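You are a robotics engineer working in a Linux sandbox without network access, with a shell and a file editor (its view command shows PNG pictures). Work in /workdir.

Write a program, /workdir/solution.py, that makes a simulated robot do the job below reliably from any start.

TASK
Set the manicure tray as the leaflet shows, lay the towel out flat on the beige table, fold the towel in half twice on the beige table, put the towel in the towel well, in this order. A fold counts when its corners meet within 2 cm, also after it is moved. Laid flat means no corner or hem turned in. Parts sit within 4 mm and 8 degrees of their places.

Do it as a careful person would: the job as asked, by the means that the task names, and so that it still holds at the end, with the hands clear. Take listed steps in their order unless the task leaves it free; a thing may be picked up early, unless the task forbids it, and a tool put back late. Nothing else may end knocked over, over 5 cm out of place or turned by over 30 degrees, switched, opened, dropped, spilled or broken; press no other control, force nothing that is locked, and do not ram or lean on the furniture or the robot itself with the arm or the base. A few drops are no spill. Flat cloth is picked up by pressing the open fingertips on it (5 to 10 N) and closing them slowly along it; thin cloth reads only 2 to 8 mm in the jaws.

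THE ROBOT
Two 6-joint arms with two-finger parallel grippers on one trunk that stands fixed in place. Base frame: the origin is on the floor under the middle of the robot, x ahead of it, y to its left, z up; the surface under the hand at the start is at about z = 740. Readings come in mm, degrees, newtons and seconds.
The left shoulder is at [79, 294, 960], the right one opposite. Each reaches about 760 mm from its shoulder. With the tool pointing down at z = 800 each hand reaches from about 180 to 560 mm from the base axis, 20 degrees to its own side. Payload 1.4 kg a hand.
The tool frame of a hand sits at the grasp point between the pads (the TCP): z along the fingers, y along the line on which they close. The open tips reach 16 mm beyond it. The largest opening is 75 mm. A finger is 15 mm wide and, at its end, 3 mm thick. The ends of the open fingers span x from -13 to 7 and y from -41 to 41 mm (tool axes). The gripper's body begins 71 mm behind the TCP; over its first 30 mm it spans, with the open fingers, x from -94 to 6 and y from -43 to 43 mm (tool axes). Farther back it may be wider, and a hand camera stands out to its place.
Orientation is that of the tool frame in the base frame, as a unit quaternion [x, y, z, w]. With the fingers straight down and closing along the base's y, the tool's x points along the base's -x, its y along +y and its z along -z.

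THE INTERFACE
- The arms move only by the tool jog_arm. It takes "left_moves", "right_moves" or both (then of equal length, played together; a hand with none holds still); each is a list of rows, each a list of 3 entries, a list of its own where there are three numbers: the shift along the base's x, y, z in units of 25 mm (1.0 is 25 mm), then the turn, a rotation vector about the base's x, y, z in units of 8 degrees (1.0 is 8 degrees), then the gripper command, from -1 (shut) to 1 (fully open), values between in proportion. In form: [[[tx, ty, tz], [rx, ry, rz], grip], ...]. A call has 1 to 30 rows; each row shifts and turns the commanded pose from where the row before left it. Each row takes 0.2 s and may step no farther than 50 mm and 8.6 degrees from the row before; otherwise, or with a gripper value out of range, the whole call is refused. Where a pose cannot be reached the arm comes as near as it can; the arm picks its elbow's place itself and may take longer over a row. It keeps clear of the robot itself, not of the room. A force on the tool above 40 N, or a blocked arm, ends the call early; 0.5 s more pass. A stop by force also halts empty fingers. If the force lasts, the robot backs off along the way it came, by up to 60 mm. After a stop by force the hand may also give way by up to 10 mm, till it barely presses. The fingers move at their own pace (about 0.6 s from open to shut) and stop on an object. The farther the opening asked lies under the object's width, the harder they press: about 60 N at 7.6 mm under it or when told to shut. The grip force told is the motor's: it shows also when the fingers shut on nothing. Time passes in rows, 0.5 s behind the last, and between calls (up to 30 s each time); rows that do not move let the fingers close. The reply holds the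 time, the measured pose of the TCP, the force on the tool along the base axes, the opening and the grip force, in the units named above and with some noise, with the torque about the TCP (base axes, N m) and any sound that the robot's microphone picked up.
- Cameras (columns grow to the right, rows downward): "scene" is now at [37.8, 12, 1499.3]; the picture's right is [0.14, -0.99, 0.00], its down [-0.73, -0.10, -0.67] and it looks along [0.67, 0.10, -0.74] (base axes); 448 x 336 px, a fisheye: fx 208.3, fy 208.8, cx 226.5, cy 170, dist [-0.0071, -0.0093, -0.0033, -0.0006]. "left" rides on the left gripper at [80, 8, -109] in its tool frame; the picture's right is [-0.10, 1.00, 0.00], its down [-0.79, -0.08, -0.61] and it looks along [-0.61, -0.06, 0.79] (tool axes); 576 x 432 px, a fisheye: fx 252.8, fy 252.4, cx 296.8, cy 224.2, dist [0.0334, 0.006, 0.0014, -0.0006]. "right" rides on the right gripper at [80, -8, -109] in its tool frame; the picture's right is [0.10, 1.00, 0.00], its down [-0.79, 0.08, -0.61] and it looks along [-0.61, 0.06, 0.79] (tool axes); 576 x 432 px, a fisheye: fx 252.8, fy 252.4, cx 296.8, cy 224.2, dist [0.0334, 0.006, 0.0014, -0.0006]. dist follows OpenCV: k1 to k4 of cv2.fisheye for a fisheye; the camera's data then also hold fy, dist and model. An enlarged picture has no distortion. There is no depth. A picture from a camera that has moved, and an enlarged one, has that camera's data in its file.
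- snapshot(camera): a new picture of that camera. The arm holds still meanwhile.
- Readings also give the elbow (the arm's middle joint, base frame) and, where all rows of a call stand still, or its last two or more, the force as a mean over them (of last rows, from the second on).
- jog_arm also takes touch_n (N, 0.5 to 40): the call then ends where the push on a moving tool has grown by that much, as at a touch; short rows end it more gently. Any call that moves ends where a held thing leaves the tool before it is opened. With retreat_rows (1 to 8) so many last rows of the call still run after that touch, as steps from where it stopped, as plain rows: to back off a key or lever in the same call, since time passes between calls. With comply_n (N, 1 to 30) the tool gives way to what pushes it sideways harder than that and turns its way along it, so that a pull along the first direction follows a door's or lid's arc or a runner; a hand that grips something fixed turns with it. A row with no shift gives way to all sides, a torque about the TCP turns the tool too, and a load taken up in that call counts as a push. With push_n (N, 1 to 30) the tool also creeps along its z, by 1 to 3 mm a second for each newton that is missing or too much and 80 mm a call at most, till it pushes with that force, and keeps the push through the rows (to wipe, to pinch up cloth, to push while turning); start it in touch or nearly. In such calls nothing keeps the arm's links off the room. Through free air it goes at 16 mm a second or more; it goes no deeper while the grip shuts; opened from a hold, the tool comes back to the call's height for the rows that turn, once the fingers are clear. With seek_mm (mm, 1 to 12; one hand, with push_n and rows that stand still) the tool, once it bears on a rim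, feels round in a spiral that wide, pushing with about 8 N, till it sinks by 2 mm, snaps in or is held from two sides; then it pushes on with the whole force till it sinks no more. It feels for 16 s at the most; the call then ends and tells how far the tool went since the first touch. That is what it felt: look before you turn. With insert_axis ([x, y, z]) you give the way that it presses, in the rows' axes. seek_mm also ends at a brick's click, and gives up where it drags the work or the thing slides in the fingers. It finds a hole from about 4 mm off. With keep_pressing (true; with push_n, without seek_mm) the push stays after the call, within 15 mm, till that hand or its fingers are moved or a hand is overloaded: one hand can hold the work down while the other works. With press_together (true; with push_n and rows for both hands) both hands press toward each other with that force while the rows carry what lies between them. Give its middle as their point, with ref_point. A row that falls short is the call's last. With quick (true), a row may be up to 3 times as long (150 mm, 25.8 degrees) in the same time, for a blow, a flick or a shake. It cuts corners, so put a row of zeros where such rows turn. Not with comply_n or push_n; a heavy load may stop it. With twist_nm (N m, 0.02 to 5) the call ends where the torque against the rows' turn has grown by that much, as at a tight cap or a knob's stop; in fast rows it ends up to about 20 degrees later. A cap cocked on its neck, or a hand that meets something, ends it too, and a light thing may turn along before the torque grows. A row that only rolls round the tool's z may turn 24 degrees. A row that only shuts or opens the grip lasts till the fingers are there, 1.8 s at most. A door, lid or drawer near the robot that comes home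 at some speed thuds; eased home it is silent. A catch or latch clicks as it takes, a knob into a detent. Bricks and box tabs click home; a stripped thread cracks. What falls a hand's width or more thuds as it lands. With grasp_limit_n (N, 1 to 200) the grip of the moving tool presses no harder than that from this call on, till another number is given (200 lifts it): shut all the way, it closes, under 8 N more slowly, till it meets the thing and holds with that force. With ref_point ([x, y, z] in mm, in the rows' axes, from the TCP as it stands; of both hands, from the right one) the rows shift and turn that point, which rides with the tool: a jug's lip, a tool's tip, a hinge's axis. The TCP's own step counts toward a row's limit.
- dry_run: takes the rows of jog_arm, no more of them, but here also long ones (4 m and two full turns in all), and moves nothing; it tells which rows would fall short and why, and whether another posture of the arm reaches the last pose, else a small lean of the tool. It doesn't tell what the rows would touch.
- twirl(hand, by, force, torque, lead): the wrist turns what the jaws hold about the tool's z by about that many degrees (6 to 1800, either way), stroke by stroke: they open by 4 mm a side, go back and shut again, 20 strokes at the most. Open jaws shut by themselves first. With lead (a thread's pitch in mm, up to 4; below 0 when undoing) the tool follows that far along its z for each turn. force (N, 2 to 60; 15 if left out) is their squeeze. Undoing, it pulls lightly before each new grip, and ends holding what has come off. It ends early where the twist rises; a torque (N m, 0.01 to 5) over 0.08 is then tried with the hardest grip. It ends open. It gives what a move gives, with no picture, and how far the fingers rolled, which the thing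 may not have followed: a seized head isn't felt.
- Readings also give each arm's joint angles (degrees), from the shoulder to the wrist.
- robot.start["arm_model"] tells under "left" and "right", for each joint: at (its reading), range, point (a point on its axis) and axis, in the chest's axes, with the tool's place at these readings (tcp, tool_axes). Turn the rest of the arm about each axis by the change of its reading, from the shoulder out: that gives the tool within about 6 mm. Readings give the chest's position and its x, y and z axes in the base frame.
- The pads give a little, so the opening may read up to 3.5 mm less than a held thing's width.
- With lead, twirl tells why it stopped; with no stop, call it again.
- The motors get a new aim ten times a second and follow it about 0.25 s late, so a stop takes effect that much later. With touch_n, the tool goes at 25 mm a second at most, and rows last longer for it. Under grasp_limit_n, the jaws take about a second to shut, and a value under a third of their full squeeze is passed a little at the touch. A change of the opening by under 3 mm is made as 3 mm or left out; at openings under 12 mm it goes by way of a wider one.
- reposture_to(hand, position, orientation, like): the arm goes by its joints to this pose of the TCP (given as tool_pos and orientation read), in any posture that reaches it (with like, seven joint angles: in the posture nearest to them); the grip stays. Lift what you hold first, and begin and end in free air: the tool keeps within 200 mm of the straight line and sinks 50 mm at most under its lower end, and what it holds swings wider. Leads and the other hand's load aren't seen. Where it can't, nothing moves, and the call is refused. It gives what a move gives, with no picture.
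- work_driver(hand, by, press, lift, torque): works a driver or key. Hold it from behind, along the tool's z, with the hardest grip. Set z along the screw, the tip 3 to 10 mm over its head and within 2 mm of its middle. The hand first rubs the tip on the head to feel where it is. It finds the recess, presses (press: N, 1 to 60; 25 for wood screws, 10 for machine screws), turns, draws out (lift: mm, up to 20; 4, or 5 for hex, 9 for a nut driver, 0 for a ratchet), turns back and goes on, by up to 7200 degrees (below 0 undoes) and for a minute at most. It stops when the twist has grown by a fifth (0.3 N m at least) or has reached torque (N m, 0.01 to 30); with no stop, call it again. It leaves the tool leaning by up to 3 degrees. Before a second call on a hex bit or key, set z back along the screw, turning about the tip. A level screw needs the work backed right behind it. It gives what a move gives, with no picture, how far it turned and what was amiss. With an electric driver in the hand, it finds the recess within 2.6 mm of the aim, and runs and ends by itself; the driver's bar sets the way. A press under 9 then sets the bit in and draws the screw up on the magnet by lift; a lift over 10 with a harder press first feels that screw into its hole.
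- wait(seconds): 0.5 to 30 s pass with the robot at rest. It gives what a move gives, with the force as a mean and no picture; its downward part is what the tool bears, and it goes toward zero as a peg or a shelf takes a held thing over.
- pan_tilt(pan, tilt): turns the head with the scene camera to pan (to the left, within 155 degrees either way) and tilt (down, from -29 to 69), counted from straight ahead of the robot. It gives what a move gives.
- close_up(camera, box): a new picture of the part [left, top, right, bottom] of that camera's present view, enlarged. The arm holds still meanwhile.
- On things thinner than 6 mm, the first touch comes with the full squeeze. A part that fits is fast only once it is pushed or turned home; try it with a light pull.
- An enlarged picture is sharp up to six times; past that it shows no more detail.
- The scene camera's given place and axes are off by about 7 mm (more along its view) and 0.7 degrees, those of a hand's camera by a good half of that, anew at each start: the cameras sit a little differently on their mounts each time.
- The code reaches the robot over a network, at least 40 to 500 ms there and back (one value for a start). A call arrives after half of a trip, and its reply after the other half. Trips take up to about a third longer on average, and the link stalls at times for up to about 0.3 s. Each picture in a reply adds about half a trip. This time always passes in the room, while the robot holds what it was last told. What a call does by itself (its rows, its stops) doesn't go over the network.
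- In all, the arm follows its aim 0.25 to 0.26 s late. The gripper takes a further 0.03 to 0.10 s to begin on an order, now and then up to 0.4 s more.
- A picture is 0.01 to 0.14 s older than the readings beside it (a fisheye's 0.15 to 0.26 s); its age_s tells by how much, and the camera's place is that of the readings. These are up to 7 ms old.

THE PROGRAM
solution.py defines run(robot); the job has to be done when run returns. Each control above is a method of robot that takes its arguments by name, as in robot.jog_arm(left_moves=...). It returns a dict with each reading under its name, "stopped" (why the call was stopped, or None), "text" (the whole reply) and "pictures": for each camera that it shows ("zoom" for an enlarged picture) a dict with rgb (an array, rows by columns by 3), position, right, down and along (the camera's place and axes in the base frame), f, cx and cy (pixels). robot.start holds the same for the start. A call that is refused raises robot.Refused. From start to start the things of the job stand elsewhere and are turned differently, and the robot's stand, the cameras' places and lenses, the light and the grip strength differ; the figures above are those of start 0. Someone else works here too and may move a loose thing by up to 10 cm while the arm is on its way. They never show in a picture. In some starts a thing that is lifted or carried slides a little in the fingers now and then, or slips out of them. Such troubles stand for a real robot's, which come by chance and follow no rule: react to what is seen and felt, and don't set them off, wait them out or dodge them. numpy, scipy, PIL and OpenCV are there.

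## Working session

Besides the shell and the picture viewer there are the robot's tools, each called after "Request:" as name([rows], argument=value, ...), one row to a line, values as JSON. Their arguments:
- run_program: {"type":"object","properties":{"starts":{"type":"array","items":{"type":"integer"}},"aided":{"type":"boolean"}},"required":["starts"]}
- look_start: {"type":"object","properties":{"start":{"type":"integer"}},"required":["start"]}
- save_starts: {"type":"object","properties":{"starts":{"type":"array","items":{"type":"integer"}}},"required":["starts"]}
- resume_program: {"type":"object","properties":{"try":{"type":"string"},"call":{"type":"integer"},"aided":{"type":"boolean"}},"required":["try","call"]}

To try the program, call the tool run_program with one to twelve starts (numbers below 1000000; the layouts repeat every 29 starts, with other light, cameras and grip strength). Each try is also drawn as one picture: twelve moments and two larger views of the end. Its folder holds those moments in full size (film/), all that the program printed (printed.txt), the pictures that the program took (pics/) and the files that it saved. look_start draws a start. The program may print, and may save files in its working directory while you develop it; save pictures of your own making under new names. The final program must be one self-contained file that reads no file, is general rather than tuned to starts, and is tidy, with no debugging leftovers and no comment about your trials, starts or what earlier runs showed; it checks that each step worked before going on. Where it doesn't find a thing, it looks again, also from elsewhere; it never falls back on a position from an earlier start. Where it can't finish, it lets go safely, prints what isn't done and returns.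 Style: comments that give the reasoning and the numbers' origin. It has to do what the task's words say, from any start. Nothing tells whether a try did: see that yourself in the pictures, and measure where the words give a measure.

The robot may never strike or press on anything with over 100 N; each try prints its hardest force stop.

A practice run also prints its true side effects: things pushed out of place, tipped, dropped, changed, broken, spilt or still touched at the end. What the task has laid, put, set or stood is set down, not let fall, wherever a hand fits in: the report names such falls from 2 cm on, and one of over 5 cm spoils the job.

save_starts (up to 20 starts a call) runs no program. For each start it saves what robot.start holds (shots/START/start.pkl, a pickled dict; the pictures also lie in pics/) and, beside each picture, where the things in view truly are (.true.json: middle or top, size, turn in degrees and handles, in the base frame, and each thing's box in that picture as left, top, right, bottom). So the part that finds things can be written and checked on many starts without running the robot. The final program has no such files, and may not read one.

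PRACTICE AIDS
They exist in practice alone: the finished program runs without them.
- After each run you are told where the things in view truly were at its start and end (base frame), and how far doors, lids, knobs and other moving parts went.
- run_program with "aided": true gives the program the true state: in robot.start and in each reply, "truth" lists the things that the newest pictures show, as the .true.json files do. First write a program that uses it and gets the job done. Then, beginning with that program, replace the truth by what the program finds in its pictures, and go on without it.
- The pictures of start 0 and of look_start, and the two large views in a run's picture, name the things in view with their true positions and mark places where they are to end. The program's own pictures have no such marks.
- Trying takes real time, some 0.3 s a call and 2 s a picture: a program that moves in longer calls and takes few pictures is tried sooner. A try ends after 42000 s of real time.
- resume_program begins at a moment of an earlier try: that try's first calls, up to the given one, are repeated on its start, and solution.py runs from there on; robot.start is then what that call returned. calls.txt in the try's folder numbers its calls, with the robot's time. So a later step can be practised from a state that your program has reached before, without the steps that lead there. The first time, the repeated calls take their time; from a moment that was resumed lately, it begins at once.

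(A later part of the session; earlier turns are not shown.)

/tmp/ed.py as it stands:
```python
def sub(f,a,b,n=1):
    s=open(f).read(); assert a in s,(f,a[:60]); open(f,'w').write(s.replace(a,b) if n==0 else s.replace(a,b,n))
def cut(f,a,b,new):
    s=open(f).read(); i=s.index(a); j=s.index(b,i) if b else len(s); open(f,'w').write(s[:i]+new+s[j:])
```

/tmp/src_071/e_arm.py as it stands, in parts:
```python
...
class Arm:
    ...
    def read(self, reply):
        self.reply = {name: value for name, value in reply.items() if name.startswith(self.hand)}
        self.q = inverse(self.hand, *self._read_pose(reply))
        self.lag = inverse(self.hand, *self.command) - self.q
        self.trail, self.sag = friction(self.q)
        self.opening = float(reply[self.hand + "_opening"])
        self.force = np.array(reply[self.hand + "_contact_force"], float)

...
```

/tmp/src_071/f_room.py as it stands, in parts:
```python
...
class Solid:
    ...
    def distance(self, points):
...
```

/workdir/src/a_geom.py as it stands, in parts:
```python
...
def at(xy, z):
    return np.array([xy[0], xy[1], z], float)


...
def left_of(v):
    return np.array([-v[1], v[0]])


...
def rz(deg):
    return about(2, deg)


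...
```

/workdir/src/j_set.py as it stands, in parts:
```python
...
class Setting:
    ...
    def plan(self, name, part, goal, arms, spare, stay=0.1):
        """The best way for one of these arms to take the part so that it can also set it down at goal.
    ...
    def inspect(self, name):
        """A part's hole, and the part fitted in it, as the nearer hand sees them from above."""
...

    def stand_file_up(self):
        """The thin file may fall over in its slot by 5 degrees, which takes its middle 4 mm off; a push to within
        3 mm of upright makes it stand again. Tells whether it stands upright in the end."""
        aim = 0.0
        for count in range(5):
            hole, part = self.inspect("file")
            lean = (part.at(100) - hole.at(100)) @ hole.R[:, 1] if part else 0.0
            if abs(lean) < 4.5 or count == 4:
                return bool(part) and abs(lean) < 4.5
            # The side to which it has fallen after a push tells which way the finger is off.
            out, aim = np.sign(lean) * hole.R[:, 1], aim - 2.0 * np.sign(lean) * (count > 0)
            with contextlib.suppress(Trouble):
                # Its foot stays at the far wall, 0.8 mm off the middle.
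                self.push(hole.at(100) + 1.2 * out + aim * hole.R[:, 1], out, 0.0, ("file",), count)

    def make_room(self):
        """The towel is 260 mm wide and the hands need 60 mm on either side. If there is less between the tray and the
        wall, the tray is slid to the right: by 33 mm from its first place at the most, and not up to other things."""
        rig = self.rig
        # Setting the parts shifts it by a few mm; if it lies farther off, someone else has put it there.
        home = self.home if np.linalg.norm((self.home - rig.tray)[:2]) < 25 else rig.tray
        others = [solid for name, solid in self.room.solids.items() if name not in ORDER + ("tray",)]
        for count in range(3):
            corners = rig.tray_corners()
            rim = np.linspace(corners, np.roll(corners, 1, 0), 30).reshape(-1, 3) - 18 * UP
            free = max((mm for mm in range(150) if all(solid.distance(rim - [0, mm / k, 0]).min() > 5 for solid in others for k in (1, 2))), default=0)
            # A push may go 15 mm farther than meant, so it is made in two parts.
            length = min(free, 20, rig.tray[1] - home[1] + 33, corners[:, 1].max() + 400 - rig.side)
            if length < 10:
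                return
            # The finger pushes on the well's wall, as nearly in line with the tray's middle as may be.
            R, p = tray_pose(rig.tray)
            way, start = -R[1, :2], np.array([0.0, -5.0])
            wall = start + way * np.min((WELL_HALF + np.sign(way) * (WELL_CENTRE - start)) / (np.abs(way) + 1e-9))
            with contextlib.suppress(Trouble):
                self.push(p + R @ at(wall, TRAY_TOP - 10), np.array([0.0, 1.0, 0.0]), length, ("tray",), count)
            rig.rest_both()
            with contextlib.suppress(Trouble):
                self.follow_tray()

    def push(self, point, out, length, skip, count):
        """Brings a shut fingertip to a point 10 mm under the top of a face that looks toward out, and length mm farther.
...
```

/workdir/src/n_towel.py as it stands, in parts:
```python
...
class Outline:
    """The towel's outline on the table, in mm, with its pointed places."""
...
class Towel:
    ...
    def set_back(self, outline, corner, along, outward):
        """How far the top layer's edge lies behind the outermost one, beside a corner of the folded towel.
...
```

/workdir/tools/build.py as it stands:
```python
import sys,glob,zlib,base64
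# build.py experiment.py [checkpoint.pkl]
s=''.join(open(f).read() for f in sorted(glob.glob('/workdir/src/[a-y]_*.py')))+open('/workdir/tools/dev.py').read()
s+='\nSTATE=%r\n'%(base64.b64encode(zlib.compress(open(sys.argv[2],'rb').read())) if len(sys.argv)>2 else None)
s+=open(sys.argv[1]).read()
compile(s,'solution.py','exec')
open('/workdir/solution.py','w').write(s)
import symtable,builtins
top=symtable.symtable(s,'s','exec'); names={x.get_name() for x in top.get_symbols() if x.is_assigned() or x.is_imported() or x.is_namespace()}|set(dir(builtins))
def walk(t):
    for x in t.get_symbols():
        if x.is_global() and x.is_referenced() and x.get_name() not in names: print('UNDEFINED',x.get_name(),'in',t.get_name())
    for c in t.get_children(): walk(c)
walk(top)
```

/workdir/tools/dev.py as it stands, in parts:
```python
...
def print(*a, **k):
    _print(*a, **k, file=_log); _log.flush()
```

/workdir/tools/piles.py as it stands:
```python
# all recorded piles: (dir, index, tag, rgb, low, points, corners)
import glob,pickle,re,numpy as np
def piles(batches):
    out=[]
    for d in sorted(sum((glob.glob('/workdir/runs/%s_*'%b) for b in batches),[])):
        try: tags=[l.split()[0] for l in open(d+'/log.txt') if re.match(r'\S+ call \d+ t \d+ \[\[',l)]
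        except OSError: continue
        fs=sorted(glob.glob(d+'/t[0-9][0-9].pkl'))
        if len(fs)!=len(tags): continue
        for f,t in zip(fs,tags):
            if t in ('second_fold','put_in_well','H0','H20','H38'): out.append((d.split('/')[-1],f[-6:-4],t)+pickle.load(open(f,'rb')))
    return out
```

View /workdir/v/m.png

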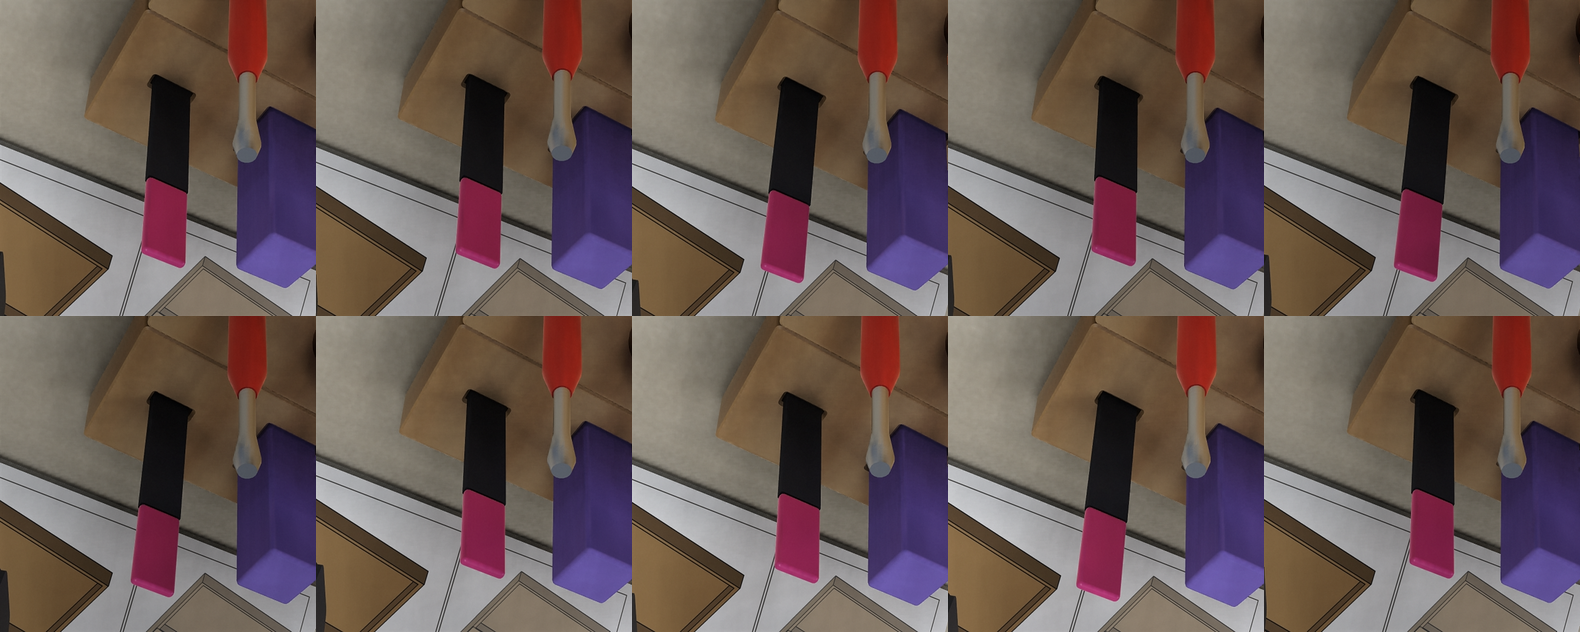

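```bash
cd /workdir && for f in $(grep -l 'true file' runs/0[5-7]*/log.txt); do echo "$f: $(grep 'true file' $f | sed 's/ *true file//; s/  */ /g' | tr '\n' ';')"; done | sed 's/runs\///; s/\/log.txt//' | cut -c1-230 | tail -42
```

```text
052_start24:  [1.1 0.3 0. ] 0; [1.1 0.3 0. ] 0;
052_start28:  [-0.1 0.4 0. ] 0; [-0.1 0.4 0. ] 0;
052_start3:  [ 4.2 -0.4 0. ] 5; [-1.8 -1.2 0. ] 1;
052_start4:  [ 0.5 -3.8 0. ] 5; [-0.5 -3.8 0. ] 5; [-1.4 4.2 0. ] 5;
052_start6:  [1.1 0.3 0. ] 0;
052_start9:  [ 0.4 -0.9 0. ] 0; [ 0.4 -0.9 0. ] 0;
059_start100:  [ 0.1 -0.6 0. ] 0; [ 0.1 -0.6 0. ] 0; [-2. -3. 0.] 5; [-2. -3. 0.] 5; [-2. -3. 0.] 5; [-2. -3. 0.] 5; [-2. -3. 0.] 5; [-2. -3. 0.] 5; [-2. -3. 0.] 5; [-2. -3. 0.] 5; [-2. -3. 0.] 5; [-2. -3. 0.] 5; [-2. -3. 0.] 5;
059_start102:  [-0.6 0.4 0. ] 1; [0.4 0.4 0. ] 0; [-0.4 -1. 0. ] 0;
059_start104:  [-2.6 0.9 0. ] 5; [ 5.4 -1.2 0. ] 5; [ 5.4 -1.2 0. ] 5; [ 0.4 -0.2 0. ] 0; [ 0.4 -0.2 0. ] 0; [ 0.4 -0.2 0. ] 0;
059_start105:  [1.4 0.1 0. ] 0; [1.4 0.1 0. ] 0; [-4.3 1.1 0. ] 5; [0.7 0.1 0. ] 0; [0.7 0.1 0. ] 0; [0.7 0.1 0. ] 0;
059_start107:  [0. 0. 0.] 0; [0. 0. 0.] 0; [0. 0. 0.] 0; [0. 0. 0.] 0; [0. 0. 0.] 0;
059_start109:  [-0.1 0.7 0. ] 0; [-0.1 0.7 0. ] 0; [-1.1 -0.1 0. ] 0; [-1.1 -0.1 0. ] 0; [-1.1 -0.1 0. ] 0;
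059_start110:  [-1. -1.3 0. ] 0; [-1. -1.3 0. ] 0; [-1. -1.3 0. ] 0; [-1. -1.3 0. ] 0; [-1. -1.3 0. ] 0;
059_start111:  [ 0.1 -0.7 0. ] 0; [ 0.1 -0.7 0. ] 0; [ 0.1 -0.7 0. ] 0; [ 0.1 -0.7 0. ] 0; [ 0.1 -0.7 0. ] 0;
059_start88:  [0.6 0.1 0. ] 0; [0.6 0.1 0. ] 0; [0.6 0.1 0. ] 0; [0.6 0.1 0. ] 0; [0.6 0.1 0. ] 0;
059_start93:  [0.1 0.3 0. ] 0; [0.1 0.3 0. ] 0; [4.6 1. 0. ] 5; [0.6 1.2 0. ] 0;
059_start95:  [ 0.6 -1. 0. ] 1; [ 0.6 -1. 0. ] 1; [ 0.6 -1. 0. ] 1; [ 0.6 -1. 0. ] 1; [ 0.6 -1. 0. ] 1;
059_start97:  [4. 1.2 0. ] 5; [-3.9 -0.1 0. ] 5; [1.8 1.4 0. ] 1; [1.8 1.4 0. ] 1; [1.8 1.4 0. ] 1;
060_start118:  [-0.2 -3.7 0. ] 4; [-0.2 -3.7 0. ] 5; [-1.3 2.3 0. ] 1; [-1.2 -3.7 0. ] 5; [-1.3 2.3 0. ] 1; [-1.3 2.3 0. ] 1;
060_start119:  [ 2.2 -1.3 0. ] 3; [ 4.2 -1.4 0. ] 5; [ 4.2 -1.4 0. ] 5; [-0.8 -1.2 0. ] 1; [ 0.2 -1.3 0. ] 0; [ 0.2 -1.3 0. ] 0;
060_start120:  [ 0.5 -3.8 0. ] 5; [-0.4 4.2 0. ] 5; [-0.4 4.2 0. ] 5; [0.6 0.2 0. ] 1;
060_start121:  [-0.8 2.4 0. ] 2; [-0.8 2.4 0. ] 2; [2.4 4.2 0. ] 5; [0.4 0.2 0. ] 0; [0.4 0.2 0. ] 0; [0.4 0.2 0. ] 0;
060_start123:  [-0.8 -0.5 0. ] 0; [-0.8 -0.5 0. ] 0; [-0.8 4. 0. ] 5; [ 1.2 -1. 0. ] 1; [ 1.2 -1. 0. ] 1; [ 1.2 -1. 0. ] 1;
060_start125:  [ 1.4 -1. 0. ] 0; [ 1.4 -1. 0. ] 0; [-0.3 4.1 0. ] 5; [0.7 0. 0. ] 1; [-0.3 4.1 0. ] 5; [-0.3 4.1 0. ] 5; [ 0.7 -1. 0. ] 0; [ 0.7 -1. 0. ] 0;
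060_start127:  [-0.3 -2.4 0. ] 2; [-0.3 -2.4 0. ] 2; [-0.1 4.4 0. ] 5; [-0. -0.6 0. ] 0; [-0. -0.6 0. ] 0; [-0. -0.6 0. ] 0;
060_start128:  [-3.1 -1.1 0. ] 4; [-3.1 -1.1 0. ] 5; [3.1 4.3 0. ] 5; [-0.9 2.2 0. ] 0; [-0.9 1.2 0. ] 0; [-0.9 1.2 0. ] 0;
060_start130:  [-1.1 -0.8 0. ] 0; [-0.1 -0.8 0. ] 0; [-4.1 -0.8 0. ] 5; [-4.1 -0.8 0. ] 4; [ 0.9 -1.7 0. ] 0; [ 0.9 -1.7 0. ] 0; [ 0.9 -1.7 0. ] 0;
060_start137:  [0.1 1.3 0. ] 0; [0.1 1.3 0. ] 0; [ 0.3 -4.9 0. ] 5; [ 0.3 -4.9 0. ] 5; [ 0.2 -0.9 0. ] 1; [ 0.3 -4.9 0. ] 5; [ 0.3 -4.9 0. ] 5; [ 0.2 -0.9 0. ] 1; [ 0.2 -0.9 0. ] 1;
060_start141:  [ 0.9 -0.4 0. ] 0; [0.9 0.6 0. ] 0; [ 0.8 -2.4 0. ] 3; [ 0.8 -2.4 0. ] 3; [1. 2.6 0. ] 2; [1. 2.6 0. ] 2;
060_start143:  [ 1.1 -0.3 0. ] 0; [ 1.1 -0.3 0. ] 0; [-0.9 1.6 0. ] 1; [-0.9 1.6 0. ] 1; [-0.9 1.6 0. ] 1;
069_start147:  [-0.3 0.3 0. ] 0; [-0.3 0.3 0. ] 0; [-0.4 4.3 0. ] 5; [-0.4 4.3 0. ] 5; [-0.3 -1.7 0. ] 2; [-0.3 -1.7 0. ] 2; [-0.3 -1.7 0. ] 2;
069_start149:  [ 0.5 -2.8 0. ] 4; [-0.4 4.2 0. ] 5; [-0.4 4.2 0. ] 5; [-0.4 4.2 0. ] 5; [ 0.5 -0.8 0. ] 0; [0.6 0.2 0. ] 0; [0.6 0.2 0. ] 0;
069_start150:  [-1.8 0.4 0. ] 0; [-1.8 0.4 0. ] 0; [-1.2 1.8 0. ] 0; [-1.2 1.8 0. ] 0; [-1.2 1.8 0. ] 0;
069_start151:  [-1.9 0.4 0. ] 4; [-1.9 0.4 0. ] 4; [-4.7 -0. 0. ] 5; [ 0.3 -0.2 0. ] 0;
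069_start152:  [-0.8 0.5 0. ] 0; [-0.8 0.5 0. ] 0; [ 0.1 -3. 0. ] 5; [ 0.1 -3. 0. ] 5; [-1.8 2. 0. ] 1; [-1.8 2. 0. ] 1; [-1.8 2. 0. ] 1;
069_start154:  [0.5 3.1 0. ] 5; [0.5 4.1 0. ] 5; [-0.3 2.1 0. ] 1; [-0.3 2.1 0. ] 1; [-0.3 2.1 0. ] 1;
069_start158:  [ 0.1 -0.6 0. ] 0; [ 0.1 -0.6 0. ] 0; [-1. -5. 0.] 5; [-1. -5. 0.] 5; [-1. 0. 0.] 0; [-1. 0. 0.] 0; [-1. 0. 0.] 0;
069_start160:  [ 4.4 -0.5 0. ] 5; [-0.6 -0.6 0. ] 0; [1.5 0.9 0. ] 0; [1.5 0.9 0. ] 0; [1.5 0.9 0. ] 0;
069_start166:  [0.1 3.3 0. ] 3; [0. 5.3 0. ] 5; [-0.8 3.9 0. ] 5; [-0.8 3.9 0. ] 5; [-0.7 -1.1 0. ] 1; [-0.7 -0.1 0. ] 1; [-0.7 -0.1 0. ] 1;
069_start168:  [-2. -1.2 0. ] 2; [-2. -1.2 0. ] 2; [-2. -1.2 0. ] 2; [-2. -1.2 0. ] 2; [-2. -1.2 0. ] 2;
069_start172:  [ 0.1 -0.4 0. ] 0; [ 0.1 -0.4 0. ] 0; [-0. -4.4 0. ] 5; [ 0.9 -0.4 0. ] 1;
069_start173:  [-1.1 0.4 0. ] 1; [-1.1 0.4 0. ] 1; [-1.1 0.4 0. ] 1; [3.9 1.4 0. ] 5; [-1.1 0.4 0. ] 1; [3.9 1.4 0. ] 4;
```

```bash
cd /workdir && python - <<'E'
exec(open('/tmp/ed.py').read())
cut('src/j_set.py','    def stand_file_up(self):','    def make_room(self):','''    def stand_file_up(self):
        """The thin file may fall over in its slot by 5 degrees, which takes its middle 4 mm off; a push to within
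        3 mm of upright makes it stand again. Tells whether it stands upright, after a push at two looks in a row."""
        # Its foot stays at the far wall, 0.8 mm off the middle, so the finger stops that much less than 2 mm before it.
        stop, pushed = {1: 1.2, -1: 1.2}, 0
        for count in range(14):
            hole, part = self.inspect("file")
            lean = (part.at(100) - hole.at(100)) @ hole.R[:, 1] if part else 0.0
            side = int(np.sign(lean)) if abs(lean) > 4.5 else 0
            if not side and not pushed:
                return bool(part)
            if pushed:
                # If it has fallen back, the finger has to go farther; if it has gone over, less far.
                stop[pushed] -= 1.5 * pushed * side
            pushed, out = side, side * hole.R[:, 1]
            with contextlib.suppress(Trouble):
                if side:
                    self.push(hole.at(100) + stop[side] * out, out, 0.0, ("file",), count // 5)
        return False

''')
E
python tools/build.py exp26.py >/dev/null; cat > tools/pilefeat.py <<'E'
exec(open('/workdir/tools/replay.py').read()); exec(open('/workdir/tools/piles.py').read())
def frame(o,c):
    mid,sz,turn=cv2.minAreaRect(o.points.astype(np.float32)); u=rz(turn)[:2,0]; v=left_of(u)
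    if sz[0]<sz[1]: u,v=v,u
    r=np.array(mid)-c[:,:2].mean(0); return np.array(mid),u*np.sign(r@u),-v*np.sign(r@v),max(sz),min(sz)
def towel_of(rgb,low):
    T=object.__new__(Towel); T.plan=object.__new__(Plan); T.plan.rgb,T.plan.low,T.plan.mm=rgb,low,0.7; return T
if len(sys.argv)>1:
  rows=[]
  for d,k,t,rgb,low,pts,c in piles(sys.argv[1:]):
    o=Outline(pts); m,a,w,L,W=frame(o,c); T=towel_of(rgb,low); corner=m-L/2*a+W/2*w
    try: s=T.set_back(o,corner,a,w),T.set_back(o,corner,-w,-a)-1
    except Exception: s=(99,99)
    order=np.argsort(c[:,2]); rel=(c[order,:2]-corner)@np.c_[-w,a]; rel-=rel.min(0)
    rows.append((spatial.distance.pdist(c[:,:2]).max(),'%s %s %-6s side %4.0f end %4.0f L %.0f W %.0f fill %.3f | side %s end %s'%(d,k,t[:6],*s,L,W,o.area/L/W,rel[:,0].round().astype(int),rel[:,1].round().astype(int)),t))
  for g,r,t in sorted(rows):
    if t!='second_fold': print('%3.0f'%g,r)
E
python tools/pilefeat.py 068 069 070 076 | sed 's/_start/_/; s/  */ /g'
```

```text
 11 076_1 06 put_in side 11 end 5 L 181 W 144 fill 0.929 | side [11 0 2 11] end [1 3 0 2]
 11 069_147 06 put_in side 12 end 1 L 182 W 139 fill 0.897 | side [ 7 3 0 10] end [ 8 10 0 5]
 12 076_9 06 put_in side 8 end 6 L 177 W 141 fill 0.952 | side [12 0 4 11] end [4 6 0 8]
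 12 068_14 06 put_in side 10 end 2 L 171 W 138 fill 0.950 | side [12 4 0 10] end [0 7 3 6]
 13 076_228 07 H20 side 13 end 12 L 191 W 145 fill 0.908 | side [10 0 0 12] end [0 6 7 8]
 13 076_228 06 put_in side 11 end 8 L 186 W 145 fill 0.925 | side [12 2 0 9] end [0 4 4 5]
 13 076_3 06 put_in side 15 end 4 L 182 W 145 fill 0.925 | side [10 2 0 13] end [0 3 1 1]
 13 070_9 06 put_in side 7 end 3 L 173 W 139 fill 0.924 | side [12 0 1 7] end [8 9 0 5]
 14 070_7 07 put_in side 8 end 7 L 173 W 138 fill 0.932 | side [12 0 5 10] end [ 8 13 0 10]
 14 076_13 07 H38 side 11 end 12 L 178 W 135 fill 0.941 | side [ 8 0 10 13] end [ 6 7 0 13]
 14 070_16 06 put_in side 16 end -1 L 174 W 135 fill 0.947 | side [ 6 0 1 14] end [7 6 0 2]
 14 070_4 14 put_in side 12 end 3 L 175 W 134 fill 0.946 | side [11 0 11 11] end [10 9 0 4]
 14 076_13 06 put_in side 6 end 8 L 178 W 137 fill 0.950 | side [14 0 10 11] end [4 8 0 9]
 15 069_154 06 put_in side 14 end 5 L 182 W 140 fill 0.931 | side [13 4 0 14] end [0 6 7 2]
 15 076_1 07 H20 side 13 end 7 L 182 W 142 fill 0.942 | side [ 9 0 3 15] end [1 4 0 3]
 15 076_3 07 H0 side 16 end 6 L 186 W 145 fill 0.927 | side [10 3 0 15] end [0 9 0 1]
 16 076_230 08 put_in side 4 end 10 L 174 W 145 fill 0.939 | side [ 9 0 6 15] end [0 4 3 8]
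 16 076_9 07 H38 side 12 end 7 L 177 W 142 fill 0.943 | side [13 0 5 15] end [ 5 10 0 9]
 16 069_152 10 put_in side 6 end 7 L 181 W 136 fill 0.946 | side [15 6 0 9] end [0 2 4 5]
 16 076_230 09 H20 side 3 end 17 L 191 W 143 fill 0.895 | side [ 8 0 2 13] end [ 0 4 7 12]
 16 076_16 12 put_in side 14 end 3 L 176 W 139 fill 0.952 | side [ 9 1 0 14] end [3 8 0 7]
 16 076_13 08 H0 side 9 end 18 L 187 W 135 fill 0.928 | side [ 7 0 6 10] end [ 0 2 1 15]
 16 070_15 11 put_in side 16 end -2 L 177 W 144 fill 0.938 | side [ 8 0 0 15] end [3 6 6 0]
 16 076_228 08 H38 side 14 end 12 L 191 W 144 fill 0.911 | side [13 0 3 15] end [0 5 6 9]
 16 068_0 17 put_in side 9 end -2 L 169 W 140 fill 0.933 | side [15 0 6 11] end [2 7 0 3]
 16 069_166 06 put_in side 13 end 1 L 180 W 141 fill 0.912 | side [14 4 0 16] end [1 6 2 0]
 16 069_158 09 put_in side 15 end 3 L 179 W 140 fill 0.923 | side [12 2 0 16] end [2 4 1 0]
 16 076_16 07 H0 side 11 end 8 L 181 W 143 fill 0.941 | side [15 5 0 11] end [ 7 11 0 11]
 16 069_149 06 put_in side 14 end 2 L 174 W 143 fill 0.915 | side [15 4 0 13] end [ 7 13 0 2]
 16 068_10 12 put_in side 14 end 1 L 177 W 140 fill 0.918 | side [13 0 7 14] end [ 5 11 0 2]
 17 070_1 06 put_in side 17 end 2 L 174 W 136 fill 0.936 | side [10 0 4 16] end [ 7 10 0 5]
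 17 076_16 08 H20 side 11 end 11 L 180 W 144 fill 0.935 | side [12 2 0 12] end [ 6 11 0 12]
 17 076_231 07 H20 side 16 end 7 L 185 W 146 fill 0.929 | side [17 5 0 15] end [0 5 1 5]
 17 076_16 10 H0 side 14 end 12 L 183 W 140 fill 0.934 | side [ 9 0 0 14] end [ 4 6 0 10]
 17 076_16 11 H0 side 14 end 12 L 184 W 140 fill 0.933 | side [ 9 0 0 15] end [ 4 6 0 10]
 17 076_9 08 H0 side 14 end 11 L 177 W 140 fill 0.943 | side [ 8 0 5 16] end [ 9 10 0 13]
 18 076_1 08 H38 side 17 end 10 L 189 W 138 fill 0.925 | side [ 7 0 2 17] end [0 3 4 7]
 18 076_231 06 put_in side 15 end 5 L 181 W 146 fill 0.928 | side [18 9 0 15] end [0 4 0 3]
 18 076_3 08 H20 side 18 end 10 L 192 W 146 fill 0.902 | side [13 4 0 18] end [0 7 8 7]
 18 076_16 09 H38 side 14 end 15 L 180 W 142 fill 0.924 | side [ 8 0 0 13] end [ 3 5 0 13]
 18 068_8 06 put_in side 15 end -0 L 171 W 143 fill 0.934 | side [18 6 0 17] end [0 7 5 2]
 19 068_3 06 put_in side 12 end 2 L 174 W 146 fill 0.924 | side [19 7 0 10] end [ 4 12 0 6]
 19 076_1 09 H0 side 17 end 13 L 190 W 139 fill 0.918 | side [ 8 0 1 19] end [0 3 4 6]
 19 076_230 11 H0 side 1 end 21 L 201 W 136 fill 0.883 | side [ 9 0 0 17] end [ 0 5 9 15]
 19 076_231 08 H38 side 18 end 11 L 190 W 147 fill 0.909 | side [18 3 0 16] end [ 0 4 7 10]
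 19 076_230 10 H38 side 14 end 18 L 195 W 137 fill 0.906 | side [ 9 0 2 17] end [ 0 4 6 13]
 20 069_160 06 put_in side 17 end -2 L 173 W 142 fill 0.917 | side [13 0 5 17] end [ 7 13 0 3]
 20 076_10 06 put_in side 17 end 7 L 189 W 144 fill 0.919 | side [18 12 0 17] end [ 0 4 10 7]
 21 068_5 17 put_in side 5 end 3 L 179 W 137 fill 0.949 | side [19 3 0 7] end [ 7 12 0 5]
 21 076_3 10 H0 side 21 end 15 L 198 W 139 fill 0.899 | side [10 5 0 21] end [ 0 2 12 11]
 21 076_3 11 H0 side 21 end 15 L 198 W 139 fill 0.899 | side [10 5 0 21] end [ 0 2 12 11]
 21 070_11 06 put_in side 14 end -6 L 175 W 139 fill 0.923 | side [12 0 6 18] end [ 7 10 0 0]
 21 076_3 12 put_in side 20 end 8 L 177 W 143 fill 0.925 | side [14 7 0 21] end [ 0 5 14 12]
 21 076_10 07 H20 side 18 end 15 L 189 W 145 fill 0.911 | side [19 12 0 20] end [ 0 5 10 13]
 21 070_28 06 put_in side 14 end 0 L 173 W 141 fill 0.943 | side [19 11 0 15] end [ 0 4 10 8]
 21 076_16 06 put_in side 12 end 5 L 180 W 146 fill 0.927 | side [21 9 0 11] end [2 7 0 7]
 21 070_13 06 put_in side 6 end 13 L 185 W 134 fill 0.885 | side [13 0 10 9] end [16 19 0 15]
 21 076_9 09 H20 side 19 end 13 L 180 W 139 fill 0.906 | side [ 8 0 10 21] end [ 9 14 0 16]
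 22 070_15 12 put_in side 18 end -5 L 177 W 144 fill 0.939 | side [10 0 1 19] end [ 9 10 9 0]
 22 076_234 09 H20 side 23 end 15 L 183 W 141 fill 0.921 | side [ 7 0 6 19] end [ 0 2 4 13]
 22 076_3 09 H38 side 21 end 13 L 196 W 143 fill 0.884 | side [13 7 0 22] end [ 0 5 14 12]
 22 069_150 06 put_in side 16 end -6 L 181 W 139 fill 0.894 | side [14 0 11 19] end [16 12 1 0]
 23 076_234 11 H0 side 23 end 7 L 181 W 146 fill 0.909 | side [10 0 5 23] end [0 5 3 6]
 23 076_1 10 H20 side 21 end 15 L 193 W 138 fill 0.909 | side [ 7 0 5 22] end [ 0 4 8 11]
 23 076_1 11 H20 side 21 end 15 L 193 W 138 fill 0.909 | side [ 7 0 5 22] end [ 0 4 8 11]
 23 069_168 08 put_in side 15 end -1 L 170 W 143 fill 0.950 | side [17 0 5 23] end [0 8 5 4]
 23 076_10 08 H38 side 20 end 15 L 189 W 147 fill 0.893 | side [22 11 0 21] end [ 0 4 9 11]
 24 076_11 06 put_in side 4 end 19 L 173 W 149 fill 0.938 | side [12 0 4 17] end [ 0 2 1 18]
 24 076_228 12 put_in side -1 end 22 L 196 W 142 fill 0.897 | side [14 3 0 20] end [ 0 2 18 19]
 25 076_234 10 H38 side 24 end 15 L 183 W 144 fill 0.921 | side [11 0 6 22] end [ 0 4 9 15]
 25 076_231 09 H0 side 19 end 17 L 198 W 149 fill 0.876 | side [21 8 0 19] end [ 0 3 14 15]
 25 076_234 12 H20 side 24 end 8 L 184 W 146 fill 0.900 | side [12 0 3 25] end [0 5 7 7]
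 25 076_234 13 H20 side 24 end 8 L 184 W 146 fill 0.902 | side [12 0 3 25] end [0 5 7 7]
 26 076_228 10 H20 side 15 end -3 L 199 W 141 fill 0.901 | side [13 3 0 16] end [ 0 3 22 22]
 26 076_228 11 H20 side 15 end -3 L 200 W 142 fill 0.899 | side [13 3 0 16] end [ 0 3 22 22]
 26 076_10 09 H0 side 19 end 16 L 193 W 147 fill 0.890 | side [23 11 0 20] end [ 0 5 11 12]
 27 076_10 10 H20 side 20 end 15 L 192 W 147 fill 0.889 | side [24 10 0 21] end [ 0 2 12 11]
 27 076_10 11 H20 side 20 end 15 L 192 W 147 fill 0.891 | side [24 10 0 21] end [ 0 2 12 11]
 28 076_9 10 H38 side 27 end -7 L 180 W 141 fill 0.900 | side [10 0 13 28] end [11 16 0 15]
 28 076_9 11 H38 side 27 end -7 L 180 W 141 fill 0.901 | side [10 0 13 28] end [11 16 0 15]
 28 076_234 08 put_in side 29 end 25 L 183 W 144 fill 0.915 | side [11 0 8 25] end [ 0 4 3 16]
 28 076_11 10 H0 side 2 end 8 L 197 W 142 fill 0.884 | side [11 0 0 17] end [ 0 5 7 27]
 28 076_11 11 H0 side 2 end 8 L 197 W 142 fill 0.883 | side [11 0 0 17] end [ 0 5 7 27]
 29 076_230 12 H20 side -0 end 1 L 202 W 141 fill 0.876 | side [ 9 5 0 19] end [ 0 3 27 26]
 29 076_230 13 H20 side -0 end 1 L 202 W 141 fill 0.877 | side [ 9 5 0 19] end [ 0 3 27 26]
 29 076_228 09 H0 side 14 end 23 L 201 W 145 fill 0.878 | side [19 8 0 15] end [ 0 1 22 21]
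 30 076_11 07 H0 side 4 end 5 L 188 W 147 fill 0.906 | side [11 0 0 14] end [ 0 3 7 30]
 31 076_13 09 H20 side 6 end 15 L 197 W 139 fill 0.893 | side [ 4 0 4 11] end [ 0 4 16 30]
 31 076_11 08 H20 side 4 end 8 L 194 W 147 fill 0.884 | side [14 1 0 16] end [ 0 4 10 31]
 31 076_11 09 H38 side 3 end 8 L 196 W 144 fill 0.882 | side [14 0 0 15] end [ 0 3 8 30]
 31 076_11 12 put_in side 1 end 6 L 190 W 138 fill 0.898 | side [11 0 4 18] end [ 0 6 5 31]
 32 070_15 13 put_in side 20 end -2 L 187 W 137 fill 0.904 | side [ 7 0 3 23] end [21 23 4 0]
 33 076_234 14 put_in side 25 end 1 L 176 W 144 fill 0.912 | side [14 0 10 31] end [11 14 0 2]
 36 076_231 12 put_in side 21 end 15 L 187 W 149 fill 0.877 | side [23 11 0 20] end [ 0 3 28 22]
 36 076_10 12 put_in side 21 end 7 L 179 W 151 fill 0.905 | side [32 16 0 21] end [ 0 7 17 16]
 36 076_231 10 H20 side 0 end 25 L 202 W 146 fill 0.862 | side [21 11 0 20] end [ 0 1 29 25]
 36 076_231 11 H20 side 0 end 25 L 202 W 146 fill 0.862 | side [21 11 0 20] end [ 0 1 29 25]
 39 076_13 10 H38 side 7 end 20 L 203 W 142 fill 0.865 | side [ 7 0 4 17] end [ 0 2 21 38]
 39 076_13 11 H38 side 7 end 20 L 203 W 142 fill 0.865 | side [ 7 0 4 17] end [ 0 2 21 38]
117 076_230 14 put_in side 18 end 1 L 178 W 154 fill 0.880 | side [ 8 72 0 17] end [36 94 2 0]
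```

```bash
cd /workdir && sed -i "s/if t!='second_fold': print/if (t=='second_fold')==bool(os.environ.get('F2')): print/" tools/pilefeat.py && F2=1 python tools/pilefeat.py 068 069 070 076 | sed 's/_start/_/; s/  */ /g; s/second //'
```

```text
 10 070_23 09 side 9 end 8 L 185 W 138 fill 0.937 | side [ 8 0 6 10] end [0 3 1 3]
 10 068_10 11 side 2 end 4 L 176 W 139 fill 0.948 | side [10 0 5 7] end [7 8 0 6]
 10 068_23 13 side 6 end 5 L 182 W 142 fill 0.939 | side [10 0 3 6] end [2 5 0 3]
 11 069_168 07 side 10 end 5 L 180 W 140 fill 0.944 | side [ 9 0 2 10] end [2 5 0 2]
 11 068_10 05 side 8 end 6 L 177 W 141 fill 0.949 | side [10 0 4 11] end [6 8 0 8]
 11 076_1 05 side 11 end 6 L 181 W 144 fill 0.929 | side [11 0 2 11] end [1 3 0 2]
 12 068_26 05 side 6 end 7 L 186 W 139 fill 0.924 | side [12 3 0 6] end [1 4 0 5]
 12 070_9 05 side 8 end 8 L 179 W 142 fill 0.936 | side [11 0 3 10] end [2 8 0 7]
 12 068_14 05 side 11 end 8 L 188 W 145 fill 0.925 | side [11 2 0 9] end [0 8 5 6]
 12 070_7 06 side 8 end 9 L 181 W 142 fill 0.933 | side [11 0 4 9] end [ 4 4 0 11]
 12 076_9 05 side 8 end 6 L 176 W 141 fill 0.955 | side [12 0 4 11] end [4 6 0 8]
 13 076_228 05 side 11 end 8 L 186 W 145 fill 0.924 | side [12 2 0 9] end [0 4 4 5]
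 13 068_8 05 side 10 end 4 L 188 W 143 fill 0.934 | side [12 3 0 11] end [0 8 5 3]
 13 070_1 05 side 14 end 6 L 179 W 146 fill 0.931 | side [12 0 2 13] end [1 6 0 5]
 13 070_11 05 side 15 end -0 L 176 W 142 fill 0.925 | side [ 9 0 4 13] end [7 6 0 4]
 13 076_3 05 side 15 end 4 L 182 W 145 fill 0.925 | side [10 2 0 13] end [0 3 1 1]
 13 069_158 08 side 15 end 2 L 179 W 144 fill 0.931 | side [ 9 4 0 13] end [1 1 2 0]
 14 068_0 16 side 3 end 3 L 180 W 139 fill 0.936 | side [12 0 7 9] end [ 8 12 0 7]
 14 069_160 05 side 10 end 3 L 177 W 142 fill 0.946 | side [11 0 7 14] end [4 7 0 5]
 14 069_154 05 side 14 end 4 L 185 W 146 fill 0.932 | side [11 2 0 14] end [0 3 5 2]
 14 070_16 05 side 12 end 6 L 182 W 146 fill 0.935 | side [13 0 0 11] end [0 6 2 6]
 14 076_13 05 side 6 end 8 L 178 W 137 fill 0.950 | side [14 0 10 11] end [4 8 0 9]
 14 068_3 05 side 11 end 3 L 182 W 143 fill 0.928 | side [14 4 0 9] end [ 4 10 0 5]
 15 068_0 05 side 15 end 5 L 178 W 148 fill 0.931 | side [12 1 0 14] end [2 4 0 3]
 15 070_15 10 side 14 end 2 L 183 W 144 fill 0.926 | side [10 0 2 14] end [0 4 4 1]
 15 070_4 13 side 4 end 12 L 177 W 141 fill 0.934 | side [7 0 1 6] end [ 5 6 0 14]
 15 069_147 05 side 16 end 7 L 186 W 145 fill 0.918 | side [12 7 0 15] end [0 8 4 6]
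 15 069_152 09 side 4 end 4 L 182 W 142 fill 0.933 | side [15 7 0 5] end [0 3 0 3]
 16 076_230 07 side 4 end 10 L 174 W 145 fill 0.939 | side [ 9 0 6 15] end [0 4 3 8]
 16 069_149 05 side 14 end 6 L 180 W 147 fill 0.916 | side [16 7 0 12] end [2 5 0 5]
 16 069_150 05 side 16 end 5 L 182 W 145 fill 0.916 | side [10 0 7 14] end [1 9 0 1]
 16 070_13 05 side 5 end 7 L 177 W 139 fill 0.946 | side [15 0 10 12] end [ 8 12 0 10]
 17 070_28 05 side 15 end 2 L 183 W 144 fill 0.933 | side [16 10 0 16] end [0 0 4 2]
 17 069_166 05 side 15 end 7 L 187 W 140 fill 0.910 | side [11 6 0 17] end [0 0 3 2]
 18 076_231 05 side 15 end 5 L 181 W 146 fill 0.928 | side [18 9 0 15] end [0 3 0 3]
 20 068_5 16 side 5 end 14 L 187 W 143 fill 0.911 | side [18 5 0 4] end [ 0 10 4 13]
 20 070_6 05 side 13 end 8 L 182 W 146 fill 0.909 | side [20 13 0 14] end [1 3 0 5]
 20 076_10 05 side 17 end 8 L 189 W 144 fill 0.919 | side [18 12 0 17] end [ 0 4 10 7]
 21 068_9 05 side 14 end 4 L 185 W 144 fill 0.920 | side [21 13 0 14] end [0 0 4 3]
 21 076_16 05 side 12 end 5 L 180 W 146 fill 0.929 | side [21 9 0 11] end [2 7 0 7]
 24 076_11 05 side 4 end 19 L 173 W 149 fill 0.939 | side [12 0 4 17] end [ 0 2 1 18]
 24 068_2 15 side 9 end 20 L 184 W 142 fill 0.917 | side [18 6 0 7] end [ 0 5 1 21]
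 28 076_234 07 side 29 end 25 L 183 W 144 fill 0.913 | side [11 0 8 25] end [ 0 4 3 16]
```

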